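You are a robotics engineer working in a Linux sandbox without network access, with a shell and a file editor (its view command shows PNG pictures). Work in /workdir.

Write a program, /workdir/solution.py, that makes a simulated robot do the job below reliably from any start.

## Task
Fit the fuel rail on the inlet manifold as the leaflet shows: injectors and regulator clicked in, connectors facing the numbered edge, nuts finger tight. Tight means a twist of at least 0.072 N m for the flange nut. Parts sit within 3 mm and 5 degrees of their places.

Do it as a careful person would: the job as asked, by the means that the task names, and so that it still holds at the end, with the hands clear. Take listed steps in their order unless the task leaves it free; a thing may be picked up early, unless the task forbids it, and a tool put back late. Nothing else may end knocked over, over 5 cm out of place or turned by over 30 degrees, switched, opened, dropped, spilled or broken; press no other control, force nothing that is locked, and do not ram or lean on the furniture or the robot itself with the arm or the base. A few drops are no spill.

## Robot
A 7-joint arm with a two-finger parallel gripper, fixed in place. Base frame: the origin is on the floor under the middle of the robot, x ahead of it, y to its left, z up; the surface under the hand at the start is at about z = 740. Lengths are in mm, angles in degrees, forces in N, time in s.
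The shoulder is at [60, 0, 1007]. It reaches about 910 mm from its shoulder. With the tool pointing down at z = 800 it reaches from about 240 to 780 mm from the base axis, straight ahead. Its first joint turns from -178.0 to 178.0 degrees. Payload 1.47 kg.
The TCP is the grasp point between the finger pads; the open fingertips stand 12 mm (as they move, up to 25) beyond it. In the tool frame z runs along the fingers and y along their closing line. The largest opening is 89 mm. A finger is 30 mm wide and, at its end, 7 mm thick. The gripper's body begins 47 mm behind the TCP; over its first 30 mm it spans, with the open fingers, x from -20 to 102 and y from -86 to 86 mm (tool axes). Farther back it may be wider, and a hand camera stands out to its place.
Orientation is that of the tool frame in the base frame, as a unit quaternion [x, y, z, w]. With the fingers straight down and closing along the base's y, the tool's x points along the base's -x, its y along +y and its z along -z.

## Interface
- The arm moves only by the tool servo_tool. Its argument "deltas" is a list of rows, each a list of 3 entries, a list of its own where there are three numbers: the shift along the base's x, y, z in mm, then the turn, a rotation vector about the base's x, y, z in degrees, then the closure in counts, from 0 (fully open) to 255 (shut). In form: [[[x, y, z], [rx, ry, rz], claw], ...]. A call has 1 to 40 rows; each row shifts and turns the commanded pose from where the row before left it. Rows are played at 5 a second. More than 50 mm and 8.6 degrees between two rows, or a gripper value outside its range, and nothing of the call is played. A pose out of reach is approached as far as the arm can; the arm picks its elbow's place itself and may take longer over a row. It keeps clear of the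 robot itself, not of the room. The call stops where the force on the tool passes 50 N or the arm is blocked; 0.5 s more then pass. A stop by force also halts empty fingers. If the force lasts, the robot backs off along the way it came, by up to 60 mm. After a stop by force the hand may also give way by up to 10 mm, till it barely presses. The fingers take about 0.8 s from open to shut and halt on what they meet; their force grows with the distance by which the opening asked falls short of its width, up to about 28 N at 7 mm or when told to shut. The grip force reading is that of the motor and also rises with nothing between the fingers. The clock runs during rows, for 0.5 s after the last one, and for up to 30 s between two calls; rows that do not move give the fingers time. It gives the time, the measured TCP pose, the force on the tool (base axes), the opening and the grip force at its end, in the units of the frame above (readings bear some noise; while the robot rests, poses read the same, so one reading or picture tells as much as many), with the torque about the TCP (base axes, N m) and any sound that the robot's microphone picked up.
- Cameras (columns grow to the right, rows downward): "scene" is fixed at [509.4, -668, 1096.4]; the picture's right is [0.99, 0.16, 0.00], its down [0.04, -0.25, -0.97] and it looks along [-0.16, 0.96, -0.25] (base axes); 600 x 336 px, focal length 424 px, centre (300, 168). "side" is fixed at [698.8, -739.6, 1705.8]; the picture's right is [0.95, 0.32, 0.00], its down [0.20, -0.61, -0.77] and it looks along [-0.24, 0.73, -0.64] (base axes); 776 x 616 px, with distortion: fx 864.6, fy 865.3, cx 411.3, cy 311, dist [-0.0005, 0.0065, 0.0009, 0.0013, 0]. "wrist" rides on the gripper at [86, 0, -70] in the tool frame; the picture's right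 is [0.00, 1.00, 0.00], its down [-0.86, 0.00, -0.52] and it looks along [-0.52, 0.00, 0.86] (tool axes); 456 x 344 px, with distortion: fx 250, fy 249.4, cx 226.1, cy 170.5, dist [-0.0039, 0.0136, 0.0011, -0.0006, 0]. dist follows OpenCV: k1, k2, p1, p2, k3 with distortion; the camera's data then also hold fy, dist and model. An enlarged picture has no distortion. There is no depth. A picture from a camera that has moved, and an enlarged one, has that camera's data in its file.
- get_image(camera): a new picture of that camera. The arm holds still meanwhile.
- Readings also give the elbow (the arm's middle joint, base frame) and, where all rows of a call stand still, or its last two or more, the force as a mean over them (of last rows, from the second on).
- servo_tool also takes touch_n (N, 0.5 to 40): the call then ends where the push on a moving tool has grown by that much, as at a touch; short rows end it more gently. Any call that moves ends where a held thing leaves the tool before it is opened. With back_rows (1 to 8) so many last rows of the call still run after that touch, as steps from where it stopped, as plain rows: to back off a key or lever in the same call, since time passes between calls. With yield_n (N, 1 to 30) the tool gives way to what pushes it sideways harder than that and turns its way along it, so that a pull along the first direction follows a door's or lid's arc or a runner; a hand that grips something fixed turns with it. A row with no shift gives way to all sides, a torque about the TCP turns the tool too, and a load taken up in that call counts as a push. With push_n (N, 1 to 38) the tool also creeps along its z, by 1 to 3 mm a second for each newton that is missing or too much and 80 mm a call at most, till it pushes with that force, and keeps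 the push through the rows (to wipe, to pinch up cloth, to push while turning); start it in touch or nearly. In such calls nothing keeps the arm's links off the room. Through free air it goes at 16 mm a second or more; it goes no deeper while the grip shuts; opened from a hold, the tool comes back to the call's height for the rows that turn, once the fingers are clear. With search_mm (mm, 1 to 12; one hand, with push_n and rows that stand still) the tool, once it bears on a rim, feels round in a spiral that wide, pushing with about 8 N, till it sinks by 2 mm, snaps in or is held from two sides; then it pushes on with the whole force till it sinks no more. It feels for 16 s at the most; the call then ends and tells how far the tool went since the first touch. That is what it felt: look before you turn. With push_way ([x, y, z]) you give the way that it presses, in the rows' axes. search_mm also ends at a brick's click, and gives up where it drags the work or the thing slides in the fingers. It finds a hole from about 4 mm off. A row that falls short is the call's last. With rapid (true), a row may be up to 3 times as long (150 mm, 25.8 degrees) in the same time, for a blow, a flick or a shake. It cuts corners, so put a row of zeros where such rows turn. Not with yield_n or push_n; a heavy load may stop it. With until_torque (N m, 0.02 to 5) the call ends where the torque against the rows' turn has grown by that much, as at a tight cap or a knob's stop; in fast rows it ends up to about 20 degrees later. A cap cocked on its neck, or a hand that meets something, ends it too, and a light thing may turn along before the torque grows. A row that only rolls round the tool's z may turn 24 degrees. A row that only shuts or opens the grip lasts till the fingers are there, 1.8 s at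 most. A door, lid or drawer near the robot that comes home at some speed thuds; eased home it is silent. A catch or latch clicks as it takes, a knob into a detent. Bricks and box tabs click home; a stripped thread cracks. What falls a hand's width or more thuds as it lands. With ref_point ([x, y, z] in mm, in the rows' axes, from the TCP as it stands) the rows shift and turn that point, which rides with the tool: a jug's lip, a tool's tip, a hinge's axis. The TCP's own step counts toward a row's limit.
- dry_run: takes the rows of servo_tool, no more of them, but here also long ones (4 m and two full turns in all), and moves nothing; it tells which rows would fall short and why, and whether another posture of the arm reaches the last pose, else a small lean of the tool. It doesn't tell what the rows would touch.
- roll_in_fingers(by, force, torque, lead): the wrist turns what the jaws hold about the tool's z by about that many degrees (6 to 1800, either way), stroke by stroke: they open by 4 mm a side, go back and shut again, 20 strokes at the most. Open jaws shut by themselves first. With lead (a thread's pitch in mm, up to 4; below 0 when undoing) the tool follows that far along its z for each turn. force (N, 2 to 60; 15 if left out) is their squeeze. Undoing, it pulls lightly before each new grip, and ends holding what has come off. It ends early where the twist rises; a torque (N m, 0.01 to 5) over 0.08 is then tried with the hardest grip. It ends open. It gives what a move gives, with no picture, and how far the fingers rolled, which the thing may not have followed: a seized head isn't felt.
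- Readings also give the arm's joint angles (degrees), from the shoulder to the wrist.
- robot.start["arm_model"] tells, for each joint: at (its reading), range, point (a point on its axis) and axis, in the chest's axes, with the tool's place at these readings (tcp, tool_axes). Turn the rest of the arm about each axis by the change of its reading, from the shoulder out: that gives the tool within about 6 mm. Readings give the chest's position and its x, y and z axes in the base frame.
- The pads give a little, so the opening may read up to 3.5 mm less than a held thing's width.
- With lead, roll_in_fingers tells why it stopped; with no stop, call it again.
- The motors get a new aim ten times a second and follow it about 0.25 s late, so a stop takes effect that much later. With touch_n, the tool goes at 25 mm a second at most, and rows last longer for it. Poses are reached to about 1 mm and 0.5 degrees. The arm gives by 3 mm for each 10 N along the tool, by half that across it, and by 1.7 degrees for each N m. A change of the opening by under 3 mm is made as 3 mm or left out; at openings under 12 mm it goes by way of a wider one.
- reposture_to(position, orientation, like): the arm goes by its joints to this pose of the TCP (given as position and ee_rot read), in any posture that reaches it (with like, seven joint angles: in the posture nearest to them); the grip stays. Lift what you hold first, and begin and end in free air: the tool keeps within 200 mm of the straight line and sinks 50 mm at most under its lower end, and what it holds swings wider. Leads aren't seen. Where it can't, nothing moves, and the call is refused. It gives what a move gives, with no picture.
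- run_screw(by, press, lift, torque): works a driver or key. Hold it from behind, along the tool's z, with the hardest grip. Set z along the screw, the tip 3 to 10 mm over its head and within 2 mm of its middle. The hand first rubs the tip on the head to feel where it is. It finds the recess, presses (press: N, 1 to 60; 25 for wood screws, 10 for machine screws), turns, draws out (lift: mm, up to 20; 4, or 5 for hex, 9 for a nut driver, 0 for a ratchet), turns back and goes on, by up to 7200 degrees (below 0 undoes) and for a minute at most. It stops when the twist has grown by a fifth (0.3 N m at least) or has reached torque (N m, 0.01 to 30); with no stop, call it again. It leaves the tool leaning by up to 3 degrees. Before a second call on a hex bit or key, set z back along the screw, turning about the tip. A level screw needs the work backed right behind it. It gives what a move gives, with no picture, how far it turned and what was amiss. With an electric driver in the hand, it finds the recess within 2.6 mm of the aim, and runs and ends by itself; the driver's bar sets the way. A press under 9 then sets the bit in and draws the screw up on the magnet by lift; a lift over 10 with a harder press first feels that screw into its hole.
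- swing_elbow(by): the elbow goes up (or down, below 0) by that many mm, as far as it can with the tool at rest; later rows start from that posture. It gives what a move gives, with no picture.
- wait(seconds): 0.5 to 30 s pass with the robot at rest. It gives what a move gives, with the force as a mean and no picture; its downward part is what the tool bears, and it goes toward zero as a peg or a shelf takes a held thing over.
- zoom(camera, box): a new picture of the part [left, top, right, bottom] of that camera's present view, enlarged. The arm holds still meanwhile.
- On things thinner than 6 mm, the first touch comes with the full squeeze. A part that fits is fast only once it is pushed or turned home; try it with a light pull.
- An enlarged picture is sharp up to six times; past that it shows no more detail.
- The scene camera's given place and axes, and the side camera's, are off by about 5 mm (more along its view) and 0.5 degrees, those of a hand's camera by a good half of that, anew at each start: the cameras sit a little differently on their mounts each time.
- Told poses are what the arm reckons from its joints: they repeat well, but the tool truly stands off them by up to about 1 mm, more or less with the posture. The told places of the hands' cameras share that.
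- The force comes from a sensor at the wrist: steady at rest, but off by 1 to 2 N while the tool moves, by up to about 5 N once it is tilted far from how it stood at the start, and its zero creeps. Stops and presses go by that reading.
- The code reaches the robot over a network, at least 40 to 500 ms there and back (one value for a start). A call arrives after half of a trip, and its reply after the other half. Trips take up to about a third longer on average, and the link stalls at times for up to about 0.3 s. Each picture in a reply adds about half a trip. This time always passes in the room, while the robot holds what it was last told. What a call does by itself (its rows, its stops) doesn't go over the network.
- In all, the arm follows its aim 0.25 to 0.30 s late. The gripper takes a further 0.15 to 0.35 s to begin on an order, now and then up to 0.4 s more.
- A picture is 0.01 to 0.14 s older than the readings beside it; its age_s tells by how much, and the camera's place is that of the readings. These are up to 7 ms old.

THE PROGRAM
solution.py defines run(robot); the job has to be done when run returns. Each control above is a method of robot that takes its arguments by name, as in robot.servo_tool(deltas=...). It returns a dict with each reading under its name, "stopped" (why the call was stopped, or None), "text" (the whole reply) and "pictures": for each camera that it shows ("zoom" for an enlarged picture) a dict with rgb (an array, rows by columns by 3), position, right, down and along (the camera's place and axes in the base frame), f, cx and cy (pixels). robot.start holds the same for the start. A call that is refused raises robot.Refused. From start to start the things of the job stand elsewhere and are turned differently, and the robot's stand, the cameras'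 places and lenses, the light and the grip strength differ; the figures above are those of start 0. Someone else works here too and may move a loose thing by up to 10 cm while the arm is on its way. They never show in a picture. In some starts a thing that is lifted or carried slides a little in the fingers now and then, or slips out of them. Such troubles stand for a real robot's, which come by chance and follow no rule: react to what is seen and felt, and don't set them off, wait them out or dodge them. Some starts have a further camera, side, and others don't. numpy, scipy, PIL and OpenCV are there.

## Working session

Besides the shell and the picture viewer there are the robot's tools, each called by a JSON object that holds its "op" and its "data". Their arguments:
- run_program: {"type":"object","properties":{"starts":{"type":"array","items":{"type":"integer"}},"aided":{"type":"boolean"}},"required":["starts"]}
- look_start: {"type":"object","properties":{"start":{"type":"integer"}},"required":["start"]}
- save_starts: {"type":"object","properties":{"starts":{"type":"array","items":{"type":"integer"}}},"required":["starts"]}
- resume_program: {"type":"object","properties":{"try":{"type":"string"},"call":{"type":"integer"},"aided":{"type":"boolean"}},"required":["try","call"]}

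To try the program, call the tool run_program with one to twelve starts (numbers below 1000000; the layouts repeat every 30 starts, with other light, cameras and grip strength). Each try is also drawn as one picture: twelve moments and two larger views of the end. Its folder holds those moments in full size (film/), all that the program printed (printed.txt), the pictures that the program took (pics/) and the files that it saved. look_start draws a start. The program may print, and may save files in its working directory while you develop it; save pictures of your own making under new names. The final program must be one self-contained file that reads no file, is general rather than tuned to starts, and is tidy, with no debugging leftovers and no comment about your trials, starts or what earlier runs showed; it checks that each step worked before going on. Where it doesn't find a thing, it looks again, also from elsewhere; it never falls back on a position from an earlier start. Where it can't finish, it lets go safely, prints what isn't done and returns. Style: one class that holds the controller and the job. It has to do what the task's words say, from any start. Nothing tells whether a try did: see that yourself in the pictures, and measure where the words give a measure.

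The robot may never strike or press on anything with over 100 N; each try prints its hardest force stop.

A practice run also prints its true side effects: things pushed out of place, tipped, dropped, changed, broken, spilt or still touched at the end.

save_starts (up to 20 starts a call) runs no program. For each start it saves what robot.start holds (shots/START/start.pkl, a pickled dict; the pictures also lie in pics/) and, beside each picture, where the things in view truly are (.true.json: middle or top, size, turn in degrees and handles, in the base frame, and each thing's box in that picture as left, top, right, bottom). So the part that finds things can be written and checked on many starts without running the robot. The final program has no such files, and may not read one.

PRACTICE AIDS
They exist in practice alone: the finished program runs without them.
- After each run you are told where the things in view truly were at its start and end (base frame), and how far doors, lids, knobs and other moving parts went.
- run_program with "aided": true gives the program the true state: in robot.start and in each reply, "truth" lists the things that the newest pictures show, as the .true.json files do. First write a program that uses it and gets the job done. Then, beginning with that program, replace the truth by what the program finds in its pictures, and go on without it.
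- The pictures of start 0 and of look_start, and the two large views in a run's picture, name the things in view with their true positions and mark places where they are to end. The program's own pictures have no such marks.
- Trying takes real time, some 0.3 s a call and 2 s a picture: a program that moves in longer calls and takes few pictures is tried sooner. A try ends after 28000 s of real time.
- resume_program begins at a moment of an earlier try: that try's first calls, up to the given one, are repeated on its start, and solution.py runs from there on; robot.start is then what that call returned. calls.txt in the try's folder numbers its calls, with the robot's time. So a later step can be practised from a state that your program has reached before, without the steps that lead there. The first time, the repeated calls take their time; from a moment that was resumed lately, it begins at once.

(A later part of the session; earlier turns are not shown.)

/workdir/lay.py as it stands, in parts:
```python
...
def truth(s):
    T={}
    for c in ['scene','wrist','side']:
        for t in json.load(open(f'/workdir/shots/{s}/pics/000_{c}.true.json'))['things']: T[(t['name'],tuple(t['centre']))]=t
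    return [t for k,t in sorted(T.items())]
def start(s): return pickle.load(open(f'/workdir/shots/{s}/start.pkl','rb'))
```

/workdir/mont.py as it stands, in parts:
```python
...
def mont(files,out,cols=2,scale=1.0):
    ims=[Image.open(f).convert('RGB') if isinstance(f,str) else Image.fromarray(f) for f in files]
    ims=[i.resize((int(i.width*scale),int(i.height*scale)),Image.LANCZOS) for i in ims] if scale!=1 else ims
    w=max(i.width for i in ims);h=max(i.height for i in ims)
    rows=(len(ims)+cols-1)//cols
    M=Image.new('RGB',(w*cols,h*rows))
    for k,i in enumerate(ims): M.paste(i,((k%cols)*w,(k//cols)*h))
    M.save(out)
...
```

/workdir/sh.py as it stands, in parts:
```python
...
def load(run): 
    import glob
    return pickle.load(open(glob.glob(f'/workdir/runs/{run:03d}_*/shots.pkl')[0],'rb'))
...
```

```bash
cd /workdir && ls && cat dev.py cam.py
```

```text
__pycache__
ba.py
cam.py
dev.py
g1.py
g2.py
g3.py
g4.py
kin.py
lay.py
mont.py
pics
runs
sh.py
shots
solution.py
start0
v
import numpy as np, pickle, time
from scipy.spatial.transform import Rotation as Rot
def Rz(a): return Rot.from_euler('z',a,degrees=True).as_matrix()
def Ry(a): return Rot.from_euler('y',a,degrees=True).as_matrix()
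def Rx(a): return Rot.from_euler('x',a,degrees=True).as_matrix()
def down(yaw,pitch=0,roll=0):
    return Rz(yaw)@Ry(-pitch)@Rx(roll)@np.diag([1.,-1,-1])
class Dev:
    def __init__(s,robot):
        s.r=robot; s.claw=0; s.take(robot.start); s.shots=[]; s.sync()
    def take(s,r):
        if 'position' in r:
            s.last=r; s.p=np.array(r['position'],float); s.R=Rot.from_quat(r['ee_rot']).as_matrix()
        return r
    def show(s,tag=''):
        r=s.last
        print(tag,r['time'],r['position'],r['ee_rot'],'F',r['contact_force'],r.get('mean force'),'M',r['moment'],'gap',r['finger_gap'],r['gripper_force'],r['joint angles'],r['stopped'],{k:v for k,v in r.items() if k not in ('stopped','text','time','position','ee_rot','contact_force','mean force','moment','finger_gap','gripper_force','joint angles','elbow','chest position','chest axes','truth','pictures','arm_model',"joints allow a turn about the tool's z of")})
    def move(s,p,R=None,step=40,turn=8,hold=0,**kw):
        R=s.cR if R is None else R
        d=np.array(p,float)-s.cp; w=Rot.from_matrix(R@s.cR.T).as_rotvec(degrees=True)
        n=max(1,int(np.ceil(max(np.linalg.norm(d)/step,np.linalg.norm(w)/turn))))
        rows=[[list(d/n),list(w/n),s.claw]]*n+[[[0,0,0],[0,0,0],s.claw]]*hold
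        for i in range(0,len(rows),40):
            r=s.take(s.r.servo_tool(deltas=rows[i:i+40],**kw))
        s.cp=np.array(p,float); s.cR=R
        if r['stopped'] or 'push_n' in kw: s.sync()
        s.err=(np.round(s.p-p,1),np.round(Rot.from_matrix(s.R@R.T).as_rotvec(degrees=True),1))
        return r
    def sync(s): s.cp=s.p.copy(); s.cR=s.R.copy()
    def view(s,P,dist,yaw,elev,tag='',half=None):
        R=down(yaw,31.1-(90-elev)); al=R@np.array([-.5166,0,.8562])
        s.move(np.array(P)-al*dist-R@np.array([86,0,-70.]),R,hold=2); s.show(tag); print('   err',s.err)
        if half: s.aim(P,half,tag=tag)
    def grip(s,c):
        s.claw=c
        return s.take(s.r.servo_tool(deltas=[[[0,0,0],[0,0,0],c]]))
    def repost(s,p,R,like=None):
        kw={} if like is None else {'like':like}
        r=s.take(s.r.reposture_to(position=list(map(float,p)),orientation=list(Rot.from_matrix(R).as_quat()),**kw)); s.cp=np.array(p,float); s.cR=R
        return r
    def pic(s,cam='wrist',box=None,tag=''):
        r=s.r.get_image(camera=cam) if box is None else s.r.zoom(camera=cam,box=[float(b) for b in box])
        p=dict(list(r['pictures'].values())[0]); p['tcp']=s.p.copy(); p['R']=s.R.copy(); p['tag']=tag; p['cam']=cam; p['gap']=s.last['finger_gap']; p['truth']=r.get('truth'); p['keys']=list(r.keys())
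        s.shots.append(p); return p
    def aim(s,P,half,cam='wrist',tag=''):
        if cam=='wrist':
            c=s.p+s.R@np.array([86,0,-70.]); A=s.R@np.array([[0,1,0],[-.8562,0,-.5166],[-.5166,0,.8562]]).T; f,cx,cy,W,H=250,226.1,170.5,456,344
        else:
            q=s.r.start['pictures'][cam]; c=q['position']; A=np.array([q['right'],q['down'],q['along']]).T; f,cx,cy=q['f'],q['cx'],q['cy']; H,W=q['rgb'].shape[:2]
        v=A.T@(np.array(P)-c); u,w=cx+f*v[0]/v[2],cy+f*v[1]/v[2]; h=f*half/v[2]
        hw=h*W/H
        u=np.clip(u,hw,W-hw); w=np.clip(w,h,H-h)
        return s.pic(cam,[u-hw,w-h,u+hw,w+h],tag)
    def save(s,name='shots.pkl'): pickle.dump(s.shots,open(name,'wb'))
U=lambda a:np.array([np.cos(np.radians(a)),np.sin(np.radians(a)),0]);Z=np.array([0,0,1.])
def G(g): return int(round(255*(1-g/88.8)))
def ext(g): return 12+55*np.cos(np.arcsin((g/2-8.9)/55))-42.04
import cam
def fix(p,x=np.array([-1.8,4.11,3.03,.18,.05,.13])):
    q=dict(p);A=cam.axes(p);q['position']=p['position']+A@x[:3];A=A@Rot.from_rotvec(x[3:6],degrees=True).as_matrix();q['right'],q['down'],q['along']=A.T;return q
def brief(d,tag=''):
    r=d.last; print(tag,r['time'],r['position'],'F',r.get('mean force') or r['contact_force'],'M',r['moment'],'gap',r['finger_gap'],r['gripper_force'],{k:v for k,v in r.items() if k not in ('stopped','text','time','position','ee_rot','contact_force','mean force','moment','finger_gap','gripper_force','joint angles','elbow','chest position','chest axes','truth','pictures','arm_model',"joints allow a turn about the tool's z of")})
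import numpy as np, cv2
def axes(p): return np.array([p['right'],p['down'],p['along']]).T
def proj(p,P):
    v=(np.asarray(P,float)-p['position'])@axes(p); x=v[...,0]/v[...,2]; y=v[...,1]/v[...,2]
    if 'dist' in p:
        k1,k2,p1,p2,k3=p['dist']; r2=x*x+y*y; g=1+k1*r2+k2*r2*r2
        x,y=x*g+2*p1*x*y+p2*(r2+2*x*x),y*g+p1*(r2+2*y*y)+2*p2*x*y
    return np.stack([p['cx']+p['f']*x,p['cy']+p.get('fy',p['f'])*y],-1)
def ray(p,uv):
    x=(uv[0]-p['cx'])/p['f']; y=(uv[1]-p['cy'])/p.get('fy',p['f'])
    d=axes(p)@np.array([x,y,1]); return d/np.linalg.norm(d)
def onz(p,uv,z):
    d=ray(p,uv); return p['position']+d*(z-p['position'][2])/d[2]
def tri(obs):
    A=np.zeros((3,3));b=np.zeros(3)
    for p,uv in obs:
        d=ray(p,uv);M=np.eye(3)-np.outer(d,d);A+=M;b+=M@p['position']
    return np.linalg.solve(A,b)
def plane(p,O,U,V,ur,vr,res,grid=0):
    u=np.arange(ur[0],ur[1],res);v=np.arange(vr[1],vr[0],-res)
    P=np.array(O,float)+u[None,:,None]*np.array(U,float)+v[:,None,None]*np.array(V,float)
    m=proj(p,P).astype(np.float32); im=cv2.remap(p['rgb'],m[...,0],m[...,1],cv2.INTER_CUBIC)
    if grid:
        im=np.clip(255*(im/255.)**0.7,0,255).astype(np.uint8); o=im.copy()
        for a in np.arange(np.ceil(ur[0]/grid)*grid,ur[1],grid):
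            x=int(round((a-ur[0])/res)); cv2.line(o,(x,0),(x,len(v)),(255,255,0),1); cv2.putText(im,f'{a:.0f}',(x+2,12),0,0.4,(255,255,255));cv2.putText(o,f'{a:.0f}',(x+2,12),0,0.4,(255,255,255))
        for a in np.arange(np.ceil(vr[0]/grid)*grid,vr[1],grid):
            y=int(round((vr[1]-a)/res)); cv2.line(o,(0,y),(len(u),y),(255,255,0),1); cv2.putText(im,f'{a:.0f}',(2,y-2),0,0.4,(255,255,255));cv2.putText(o,f'{a:.0f}',(2,y-2),0,0.4,(255,255,255))
        im=cv2.addWeighted(im,0.7,o,0.3,0)
    return im
def ring(p,C,r,sign,search=6,res=0.12):
    h=r+search+2
    im=plane(p,C,[1,0,0],[0,1,0],(-h,h),(-h,h),res).astype(np.float32).mean(2)
    g=cv2.GaussianBlur(np.log(im+10),(0,0),1.5)
    gx=cv2.Sobel(g,cv2.CV_32F,1,0);gy=cv2.Sobel(g,cv2.CV_32F,0,1);m=np.hypot(gx,gy);k=np.percentile(m,90);gx/=m+k;gy/=m+k
    n=int((r+1)/res);y,x=np.mgrid[-n:n+1,-n:n+1]*res;d=np.hypot(x,y)+1e-9;w=np.exp(-.5*((d-r)/.3)**2);w/=w.sum()
    sc=sign*(cv2.filter2D(gx,-1,(w*x/d).astype(np.float32))+cv2.filter2D(gy,-1,(w*y/d).astype(np.float32)))
    mm=int((r+2)/res);sc[:mm]=-1;sc[-mm:]=-1;sc[:,:mm]=-1;sc[:,-mm:]=-1
    j,i=np.unravel_index(sc.argmax(),sc.shape);c=np.array(C,float)+[-h+i*res,h-j*res,0];score=sc.max()
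    G=cv2.GaussianBlur(p['rgb'].astype(np.float32).mean(2),(0,0),1.0)
    a=np.linspace(0,2*np.pi,90,endpoint=False);D=np.c_[np.cos(a),np.sin(a),0*a];t=np.arange(-.9,.901,.04)
    for it in range(2):
        m=proj(p,c+D[:,None]*(r+t)[None,:,None]).astype(np.float32)
        v=cv2.remap(G,m[...,0],m[...,1],cv2.INTER_LINEAR);dv=np.clip(sign*np.gradient(v,axis=1),0,None)
        w=np.clip(dv-.5*dv.max(1,keepdims=True),0,None)+1e-9;e=(w*t).sum(1)/w.sum(1)
        A=np.c_[D[:,:2],np.ones(len(a))];W=np.ones(len(a))
        for _ in range(8):
            s=np.linalg.lstsq(A*W[:,None],e*W,rcond=None)[0];rs=e-A@s;W=1/np.sqrt(1+(rs/.08)**2)
        c=c+[s[0],s[1],0];r+=s[2]
    return c,r,score,np.median(abs(rs))
```

```bash
cd /workdir && cat kin.py ba.py lay.py sh.py mont.py solution.py; ls runs
```

```text
import numpy as np
from scipy.spatial.transform import Rotation as Rot
from lay import start
from dev import down,Rz
st=start(0); m=st['arm_model']; C=np.array(st['chest position'])
AT=np.array(m['at']);PT=np.array(m['point'])+C;AX=np.array(m['axis']);AX/=np.linalg.norm(AX,axis=1)[:,None];TCP=np.array(m['tcp'])+C;TR=np.array(m['tool_axes']).T;RG=np.array(m['range'])
def fk(q):
    n=len(q);R=np.tile(np.eye(3),(n,1,1));t=np.zeros((n,3));P=[];A=[]
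    for i in range(7):
        P.append(R@PT[i]+t);A.append(R@AX[i])
        S=Rot.from_rotvec(np.radians(q[:,i]-AT[i])[:,None]*AX[i]).as_matrix()
        t=t+np.einsum('nij,nj->ni',R,PT[i]-S@PT[i]);R=R@S
    return R@TCP+t,R@TR,np.stack(P,1),np.stack(A,1)
def ik(p,R,q=None,n=40,pull=.3):
    if q is None:
        az=np.degrees(np.arctan2(p[:,1],p[:,0]-60));yaw=np.degrees(np.arctan2(R[:,1,0]+R[:,0,1],R[:,0,0]-R[:,1,1]))
        q=np.tile([0,20,0,105,0,60,0.],(len(p),1));q[:,0]=az;q[:,6]=(az-yaw+180)%360-180
    q=q.copy()
    for it in range(n):
        t,T,P,A=fk(q);e=np.c_[(p-t)/300,Rot.from_matrix(R@T.transpose(0,2,1)).as_rotvec()]
        J=np.concatenate([np.cross(A,t[:,None]-P)/300,A],2).transpose(0,2,1)
        Ji=J.transpose(0,2,1)@np.linalg.inv(J@J.transpose(0,2,1)+1e-3*np.eye(6))
        z=np.zeros_like(q);z[:,2]=-pull*np.radians(q[:,2])*(it<n-8)
        d=z+np.einsum('nij,nj->ni',Ji,e-np.einsum('nij,nj->ni',J,z))
        d/=np.maximum(1,abs(d).max(1,keepdims=True)/.35);q+=np.degrees(d)
    return q,np.linalg.norm(e,axis=1)*300,P
if __name__=='__main__':
  import time
  rs=np.array([200,250,300,350,400,450,500,550,600,650,700,750,800,850])
  print('r',rs)
  for z in (770,900):
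    for name,R in [('vert',down(0)),('out20',down(0,20)),('out35',down(0,35)),('out45',down(0,45)),('out60',down(0,60)),('in20',down(0,-20)),('in45',down(0,-45)),('side45',down(90,45)),('outside45',down(45,45)),('inside45',down(135,45)),('side60',down(90,60))]:
        p=np.c_[rs+60,0*rs,0*rs+z].astype(float);t0=time.time();q,e,P=ik(p,np.tile(R,(len(rs),1,1)))
        print(z,name,' '.join(f'{a[5]:.0f}/{a[4]:.0f}/{a[3]:.0f}' if b<2 else '--' for a,b in zip(q,e)))
  print(time.time()-t0)
from sh import *; from cam import *
from scipy.optimize import least_squares
from scipy.spatial.transform import Rotation as Rot
S=load(5)
G={**{f'b{i}':np.array([524,y,789.]) for i,y in enumerate((95,-2,-98,-194))},**{f's{i}':np.array([557,y,876.]) for i,y in enumerate((46,-146))},**{f'p{i}':np.array([557,y,842.]) for i,y in enumerate((46,-146))}}
def fix(p,x):
    q=dict(p);A=axes(p);q['position']=p['position']+A@x[:3];A=A@Rot.from_rotvec(x[3:6],degrees=True).as_matrix();q['right'],q['down'],q['along']=A.T;return q
x=np.zeros(6)
if __name__=='__main__':
  for rnd in range(3):
    obs=[]
    for k,p in enumerate(S[:42]):
        t=p['tag'].split()
        if len(t)<2: continue
        for n,r,sg in ([(t[1],7.2,1)] if t[1][0]=='b' else [(t[1],2.9,-1),('p'+t[1][1],8,-1)]):
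            q=fix(p,x);c,rr,sc,rs=ring(q,G[n],r,sg,search=8 if rnd==0 else 2)
            if rnd==2: print(k,p['tag'],n,np.round(c-G[n],2),round(rr,2),round(sc,2),round(rs,3))
            if rs<.08 and sc>.25: obs.append((p,n,proj(q,c)))
    N=list(G)
    def res(v):
        o=[]
        for p,n,uv in obs:
            q=fix(p,v);P=v[6+3*N.index(n):][:3];o+=list((proj(q,P)-uv)/p['f']*np.linalg.norm(P-q['position']))
        return np.r_[o,v[:3]/30,v[3:6]/3]
    r=least_squares(res,np.r_[x,np.concatenate([G[n] for n in N])],loss='soft_l1',f_scale=.3)
    x=r.x[:6];G={n:r.x[6+3*i:][:3] for i,n in enumerate(N)}
    print(len(obs),x.round(2),np.std(r.fun),np.median(abs(r.fun)),{n:G[n].round(2).tolist() for n in N})
import json,pickle,numpy as np
def truth(s):
    T={}
    for c in ['scene','wrist','side']:
        for t in json.load(open(f'/workdir/shots/{s}/pics/000_{c}.true.json'))['things']: T[(t['name'],tuple(t['centre']))]=t
    return [t for k,t in sorted(T.items())]
def start(s): return pickle.load(open(f'/workdir/shots/{s}/start.pkl','rb'))
import sys,pickle
from mont import mont
def load(run): 
    import glob
    return pickle.load(open(glob.glob(f'/workdir/runs/{run:03d}_*/shots.pkl')[0],'rb'))
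if __name__=='__main__':
    S=load(int(sys.argv[1])); idx=eval(sys.argv[2]); mont([S[i]['rgb'] for i in idx],sys.argv[5] if len(sys.argv)>5 else 'v/a.png',int(sys.argv[3]),float(sys.argv[4]))
import sys
from PIL import Image
def mont(files,out,cols=2,scale=1.0):
    ims=[Image.open(f).convert('RGB') if isinstance(f,str) else Image.fromarray(f) for f in files]
    ims=[i.resize((int(i.width*scale),int(i.height*scale)),Image.LANCZOS) for i in ims] if scale!=1 else ims
    w=max(i.width for i in ims);h=max(i.height for i in ims)
    rows=(len(ims)+cols-1)//cols
    M=Image.new('RGB',(w*cols,h*rows))
    for k,i in enumerate(ims): M.paste(i,((k%cols)*w,(k//cols)*h))
    M.save(out)
if __name__=='__main__':
    mont(sys.argv[4:],sys.argv[1],int(sys.argv[2]),float(sys.argv[3]))
import sys,os,time; sys.path.insert(0,'/workdir')
from dev import *
def run(robot):
    d=Dev(robot); t=time.time()
    T=robot.start['truth']; T=T['things'] if isinstance(T,dict) else T
    rail=[x for x in T if x['name']=='fuel rail'][0]
    az0=np.degrees(np.arctan2(rail['centre'][1],rail['centre'][0]-60))
    az0=az0*0.8+np.random.uniform(-8,8)
    for k,az in enumerate((az0-40,az0,az0+40)):
        P=np.array([60,0,1075.])+U(az)*490
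        if k==0: d.repost(P,down(az,31),like=[az,0,0,110,0,50,0])
        d.move(P,down(az,31),hold=1); d.pic(tag='arc')
        d.pic('wrist',[114,60,342,232],tag='arc2')
    print(time.time()-t, t)
    d.save()
003_start0
004_start7
005_start7
006_start0
007_start7
008_start7
009_start0
009_start1
009_start10
009_start11
009_start12
009_start2
009_start3
009_start4
009_start5
009_start6
009_start8
009_start9
```

```bash
cd /workdir && cat > m1.py <<'E'
import pickle
from mont import mont
ims=[]
for s in (0,1,2,5):
    S=pickle.load(open(f'runs/009_start{s}/shots.pkl','rb'))
    ims+=[S[i]['rgb'] for i in (4,2,0,3)]
mont(ims,'v/a.png',4,1.0)
E
python3 m1.py
```

```text
(no output)
```

View /workdir/v/a.png

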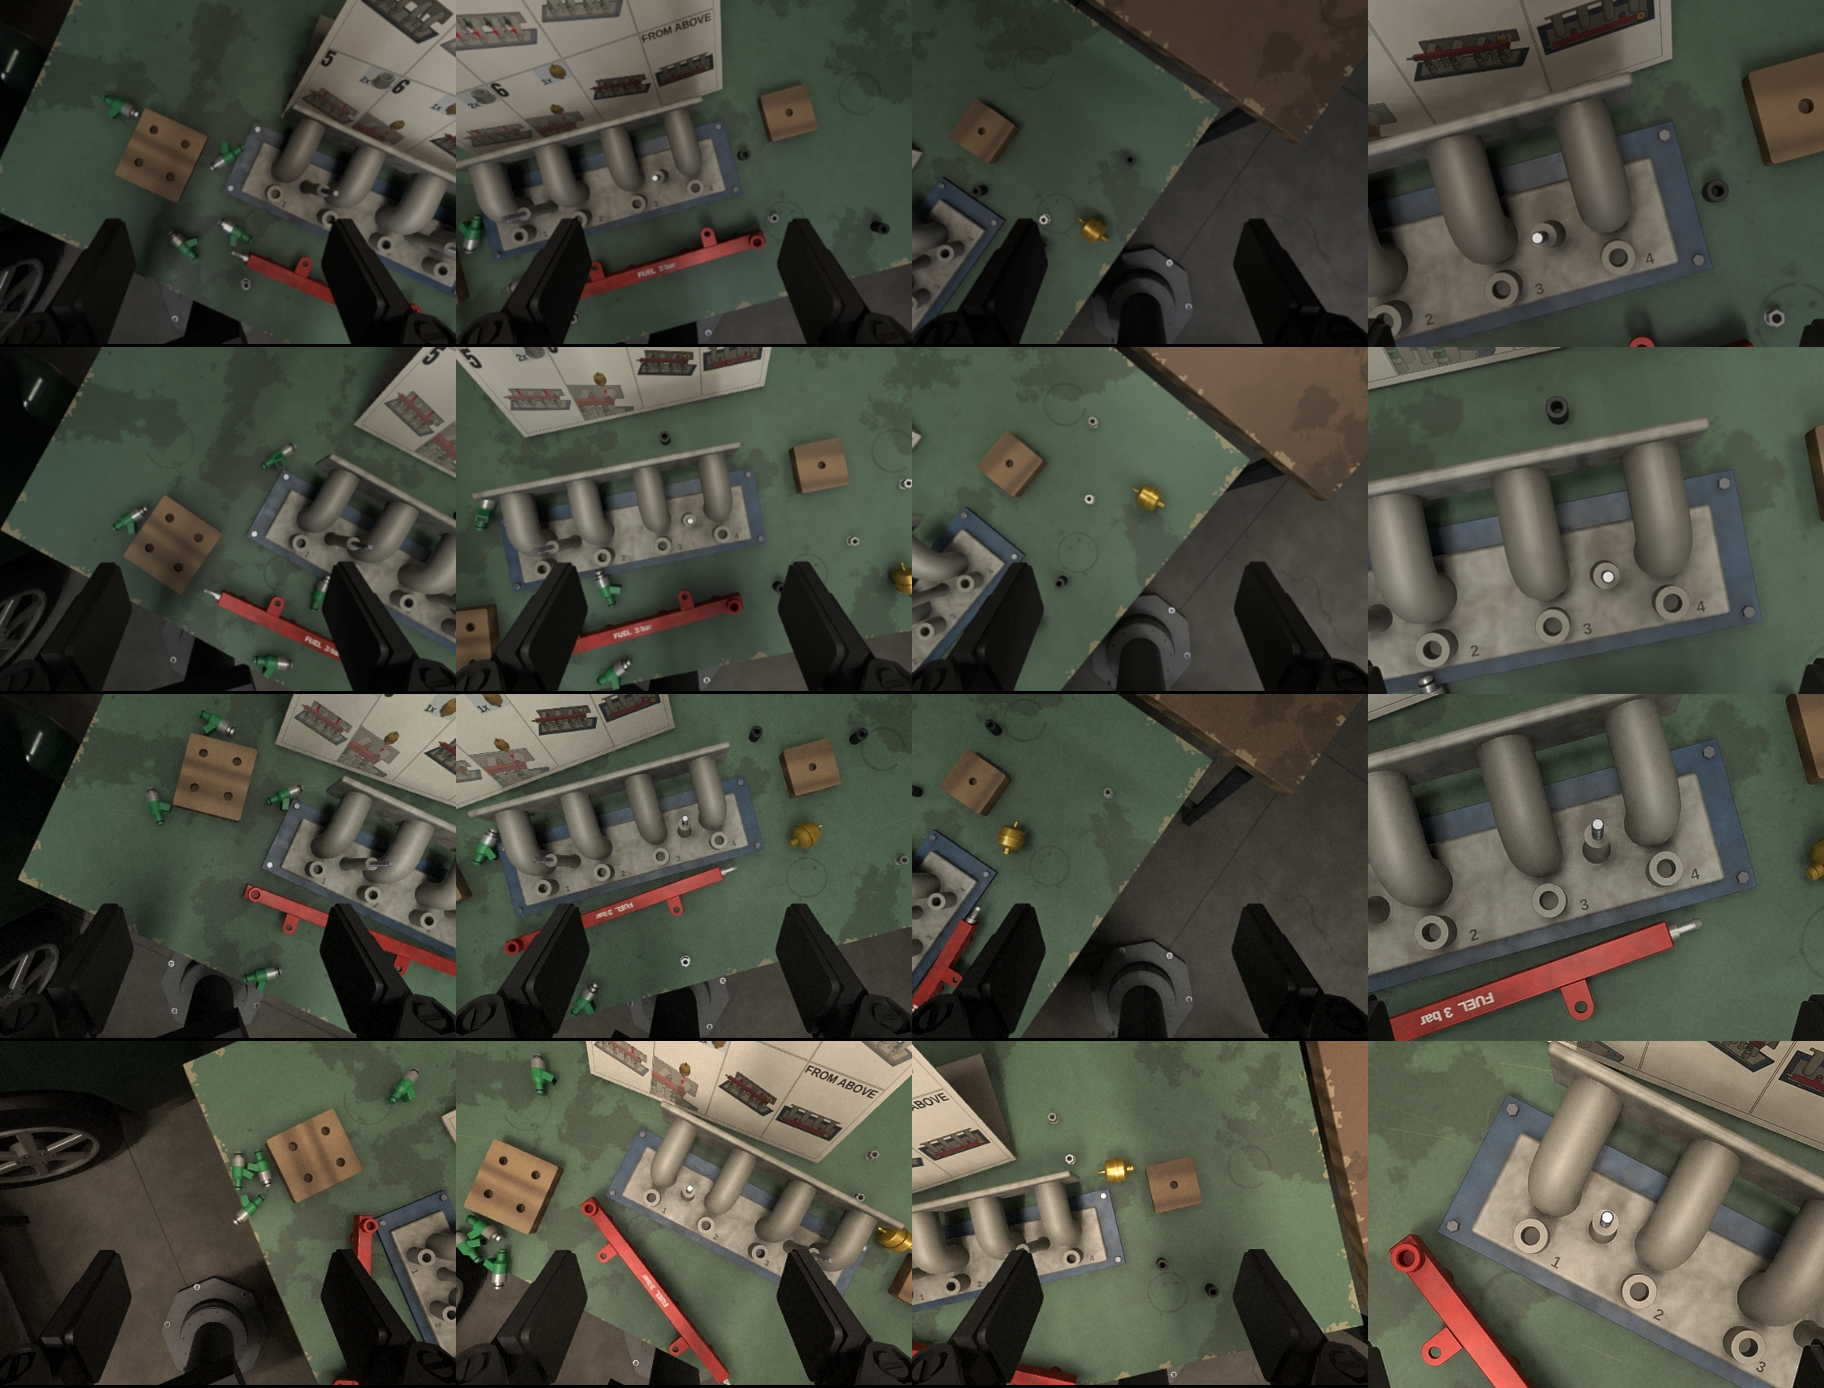

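View /workdir/start0/pics/000_side.png

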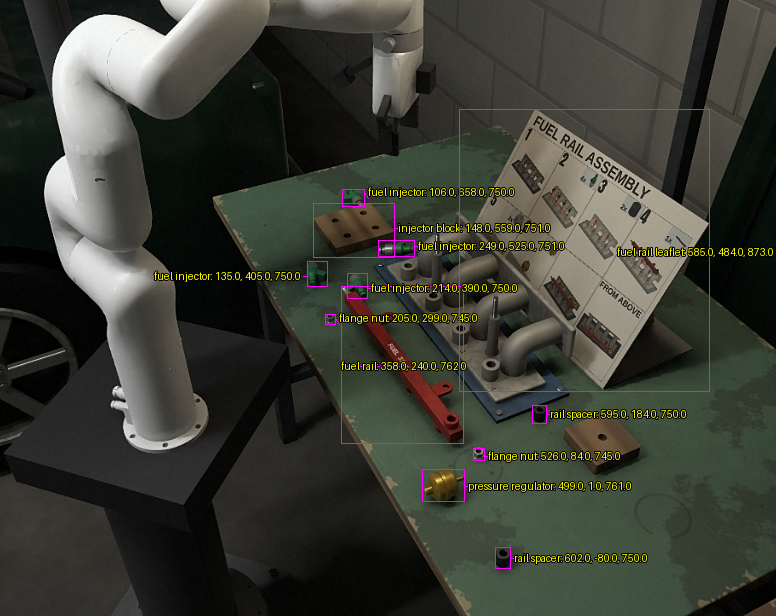

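```bash
cd /workdir && ls runs/008_start7 runs/007_start7; cat runs/008_start7/*.py 2>/dev/null; cat runs/007_start7/*.py 2>/dev/null; cat runs/008_start7/calls.txt | cut -c1-200 | tail -50; python3 -c "
from lay import *
for t in truth(7): print(t)"
```

```text
runs/007_start7:
calls.txt
film
film.png
pics
printed.txt
shots.pkl
solution.py

runs/008_start7:
calls.txt
film
film.png
pics
printed.txt
solution.py
import sys,os,time; sys.path.insert(0,'/workdir')
from dev import *
def run(robot):
    d=Dev.__new__(Dev); d.r=robot; d.claw=G(52); d.shots=[]; d.take(robot.wait(seconds=0.5)); d.sync()
    H=np.array([533,261,762.]); yaw=24
    d.repost(H+[0,0,160],down(yaw),like=[30,20,0,100,0,60,0])
    d.move(H+[0,0,160]-65*U(yaw),down(yaw),hold=2)
    p=fix(d.aim(H+[0,0,50],35)); c,r,sc,rs=cam.ring(p,H+[0,0,56],4.9,-1); print('top',c,r,sc,rs)
    d.grip(G(34)); T=np.array([c[0],c[1],749.5+31+25])
    d.move(T+[0,0,50],hold=1); d.move(T,step=10,hold=2); brief(d,'at'); d.grip(255); brief(d,'grip')
    d.move(T+[0,0,50],step=10,hold=1); brief(d,'lift'); d.aim(T+[0,0,30],50)
    B=np.array([520.51,95.68,785.])
    d.move([480,150,930],down(0))
    d.move(B+[-65,0,120],down(0),hold=2)
    p=fix(d.aim(B,22)); c,r,sc,rs=cam.ring(p,B+[0,0,1],7.5,1); print('boss',c,r,sc,rs)
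    P=np.array([c[0],c[1],785+56.])
    d.move(P+[0,0,60]);d.move(P+[0,0,5],step=15,hold=2);brief(d,'above');print(d.err);d.aim(B+[0,0,20],50)
    for k in range(22):
        d.move(d.cp-[0,0,1.5],hold=2);brief(d,f'{P[2]-d.p[2]:.1f}')
        if d.last['mean force'][2]>36: break
    d.aim(B+[0,0,20],50);d.aim(B+[0,0,20],50,'side')
    d.move(d.cp+[0,0,10],step=2,hold=2);brief(d,'back')
    d.grip(G(34));brief(d,'open');d.move(d.cp+[0,0,80]);d.aim(B+[0,0,20],50,'side')
    d.save()
import sys,os,time; sys.path.insert(0,'/workdir')
from dev import *
U=lambda a:np.array([np.cos(np.radians(a)),np.sin(np.radians(a)),0]);Z=np.array([0,0,1.])
def G(g): return int(round(255*(1-g/88.8)))
def ext(g): return 12+55*np.cos(np.arcsin((g/2-8.9)/55))-42.04
def run(robot):
    d=Dev(robot); t=time.time()
    d.repost([400,200,1050],down(0),like=[30,0,0,100,0,80,30])
    a=U(-1);c=U(89);tip=np.array([329,197.1,750.5]);ph=np.radians(40)
    z=-np.cos(ph)*a-np.sin(ph)*Z;x=-np.sin(ph)*a+np.cos(ph)*Z;R=np.c_[x,np.cross(z,x),z]
    p=tip+39*a+8.4*c-8.5*Z+15*x-ext(38)*z
    d.move([400,200,900],down(100));d.grip(G(52))
    d.move(p+[0,0,60],R,hold=1);d.show('pre');d.aim(tip+30*a,50)
    d.move(p,R,step=8,hold=2);d.show('at');d.aim(tip+30*a,50);d.aim(tip+30*a,70,'side')
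    d.grip(255);d.show('grip')
    d.move(p+[0,0,70],R,step=15,hold=1);d.show('lift');d.aim(tip+30*a+[0,0,70],50);d.aim(tip+30*a+[0,0,70],70,'side')
    F=np.c_[a,c,Z];u=U(119);F2=np.c_[Z,np.cross(u,Z),u];T=F2@F.T
    H=np.array([533,261,762.]);R2=T@R;p2=H+T@(p-tip)
    d.move([450,230,900],down(-170));d.show('mid')
    d.move([470,240,900],down(170));d.show('mid')
    d.repost(p2+[0,0,100],R2,like=[30,20,0,110,50,60,0]);d.show('rep')
    d.move(p2+[0,0,5],R2,step=15,hold=2);d.show('above');d.aim(H+[0,0,20],50);d.aim(H+[0,0,20],60,'side')
    d.move(p2-[0,0,14],R2,step=2,touch_n=3);d.show('down');print('depth',p2[2]-d.p[2]);d.aim(H+[0,0,20],50);d.aim(H+[0,0,20],60,'side')
    d.grip(G(52));d.show('open');d.aim(H+[0,0,20],50)
    d.move(d.cp-60*R2[:,2],step=15);d.move(d.cp+[0,0,60]);d.show('away')
    cc=F2[:,1];yc=np.degrees(np.arctan2(cc[1],cc[0]));print('connector',yc)
    yaw=(yc+180+180)%360-180
    d.move(H+[0,0,140],down(-60));d.move(H+[0,0,140]-60*U(yaw),down(yaw),hold=2);d.show('look');d.aim(H+[0,0,50],35)
    d.aim(H+[0,0,20],60,'side')
    d.save()
19 37.9 s servo_tool
20 38.3 s zoom
21 38.9 s zoom
22 40.7 s servo_tool
23 41.1 s zoom
24 43.1 s servo_tool
25 44.4 s servo_tool
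26 50.0 s servo_tool
27 53.7 s servo_tool
28 54.1 s zoom
29 54.7 s zoom
30 56.3 s wait
31 60.3 s reposture_to
32 62.1 s servo_tool
33 62.5 s zoom
34 64.5 s servo_tool
35 66.2 s servo_tool
36 68.6 s servo_tool
37 70.1 s servo_tool
38 72.3 s servo_tool
39 72.7 s zoom
40 74.7 s servo_tool
41 76.5 s servo_tool
42 76.9 s zoom
43 78.6 s servo_tool
44 80.7 s servo_tool
45 81.1 s zoom
46 82.8 s servo_tool
47 84.4 s servo_tool
48 86.0 s servo_tool
49 87.6 s servo_tool
50 89.1 s servo_tool
51 90.7 s servo_tool
52 92.2 s servo_tool
53 93.8 s servo_tool
54 95.3 s servo_tool
55 96.9 s servo_tool
56 98.5 s servo_tool
57 100.0 s servo_tool
58 101.5 s servo_tool
59 103.1 s servo_tool
60 104.7 s servo_tool
61 106.3 s servo_tool
62 107.8 s servo_tool
63 109.4 s servo_tool
64 111.0 s servo_tool
65 112.5 s servo_tool
66 114.1 s servo_tool
67 115.7 s servo_tool
68 116.1 s zoom
{'name': 'flange nut', 'centre': [435.0, -331.0, 745.0], 'size': [13.0, 15.0, 10.0], 'yaw': -166.0, 'tilt': 0, 'foot_top_z': [740.0, 750.0], 'box': [469, 496, 483, 513]}
{'name': 'flange nut', 'centre': [551.0, -453.0, 745.0], 'size': [13.0, 15.0, 10.0], 'yaw': -37.0, 'tilt': 0, 'foot_top_z': [740.0, 750.0], 'box': [614, 546, 630, 564]}
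{'name': 'fuel injector', 'centre': [363.0, 204.0, 750.0], 'size': [21.0, 37.0, 67.0], 'yaw': 89.0, 'tilt': 90, 'foot_top_z': [737.0, 762.0], 'box': [267, 260, 307, 281]}
{'name': 'fuel injector', 'centre': [386.0, 352.0, 750.0], 'size': [21.0, 37.0, 67.0], 'yaw': -111.0, 'tilt': 90, 'foot_top_z': [737.0, 762.0], 'box': [256, 215, 295, 233]}
{'name': 'fuel injector', 'centre': [622.0, 238.0, 750.0], 'size': [21.0, 37.0, 67.0], 'yaw': 57.0, 'tilt': 90, 'foot_top_z': [737.0, 762.0], 'box': [401, 219, 439, 234]}
{'name': 'fuel injector', 'centre': [635.0, 185.0, 750.0], 'size': [21.0, 37.0, 67.0], 'yaw': 16.0, 'tilt': 90, 'foot_top_z': [737.0, 762.0], 'box': [422, 230, 429, 236]}
{'name': 'fuel rail', 'centre': [457.0, -62.0, 762.0], 'size': [398.0, 54.0, 44.0], 'yaw': -100.0, 'tilt': 0, 'foot_top_z': [740.0, 784.0], 'box': [361, 268, 441, 462]}
{'name': 'fuel rail leaflet', 'centre': [827.0, 34.0, 873.0], 'size': [420.0, 193.0, 265.0], 'yaw': -94.0, 'tilt': 0, 'foot_top_z': [740.0, 1005.0], 'box': [479, 63, 735, 356]}
{'name': 'injector block', 'centre': [500.0, 290.0, 751.0], 'size': [116.0, 124.0, 22.0], 'yaw': -90.0, 'tilt': 0, 'foot_top_z': [740.0, 762.0], 'box': [304, 199, 390, 256]}
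{'name': 'pressure regulator', 'centre': [476.0, -325.0, 761.0], 'size': [42.0, 42.0, 61.0], 'yaw': 28.0, 'tilt': 90, 'foot_top_z': [740.0, 782.0], 'box': [485, 460, 524, 501]}
{'name': 'rail spacer', 'centre': [668.0, -240.0, 750.0], 'size': [19.0, 19.0, 20.0], 'yaw': -82.0, 'tilt': 0, 'foot_top_z': [740.0, 760.0], 'box': [590, 383, 607, 402]}
{'name': 'rail spacer', 'centre': [672.0, -292.0, 750.0], 'size': [19.0, 19.0, 20.0], 'yaw': 34.0, 'tilt': 0, 'foot_top_z': [740.0, 760.0], 'box': [615, 408, 633, 428]}
```

```bash
cd /workdir && python3 -c "
from lay import *
s=start(0);print(s['arm_model']);print(s.keys())
from sh import load
for r in (4,7):
  for i,p in enumerate(load(r)): print(r,i,p['tag'],p['cam'],int(p['f']),end=' | ')
"; python3 sh.py 7 "[0,1,3,5,7,9,10]" 4 0.9
```

```text
{'at': [62.28, 2.93, 0.47, 101.15, -0.02, 75.93, -117.26], 'range': [[-175.0, 175.0], [-116.0, 118.0], [-175.0, 175.0], [-3.0, 181.0], [-175.0, 175.0], [-95.0, 178.0], [-175.0, 175.0]], 'point': [[60.0, 0.0, 0.0], [60.0, 0.0, 0.0], [67.0, 13.2, 292.6], [91.0, 59.9, 289.9], [251.7, 372.0, 281.8], [251.7, 372.0, 281.8], [286.5, 439.5, 184.8]], 'axis': [[0.0, 0.0, 1.0], [-0.8853, 0.4651, 0.0], [0.0237, 0.0452, 0.9987], [-0.889, 0.4579, 0.0004], [0.444, 0.8624, -0.2432], [-0.8891, 0.4578, 0.0001], [-0.0002, -0.0001, -1.0]], 'slides': [False, False, False, False, False, False, False], 'tcp': [286.4, 439.5, 35.0], 'tool_axes': [[-1.0, -0.0003, 0.0002], [-0.0003, 1.0, -0.0001], [-0.0002, -0.0001, -1.0]]}
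dict_keys(['stopped', 'text', 'time', 'position', 'ee_rot', 'contact_force', 'moment', 'finger_gap', 'gripper_force', 'joint angles', 'elbow', 'chest position', 'chest axes', 'pictures', 'arm_model'])
4 0 grip0 side 2394 | 4 1 grip64 side 2394 | 4 2 grip128 side 2394 | 4 3 grip192 side 2394 | 4 4 grip255 side 2394 | 4 5 g90 side 1995 | 4 6 g90 scene 1010 | 4 7 g90 side 1995 | 4 8  wrist 250 | 4 9  wrist 250 | 4 10  wrist 250 | 4 11  wrist 250 | 4 12  wrist 499 | 4 13  wrist 1498 | 7 0  wrist 638 | 7 1  wrist 441 | 7 2  side 5246 | 7 3  wrist 442 | 7 4  side 5050 | 7 5  wrist 455 | 7 6  side 6544 | 7 7  wrist 437 | 7 8  side 6544 | 7 9  wrist 437 | 7 10  wrist 734 | 7 11  side 6544 | 
```

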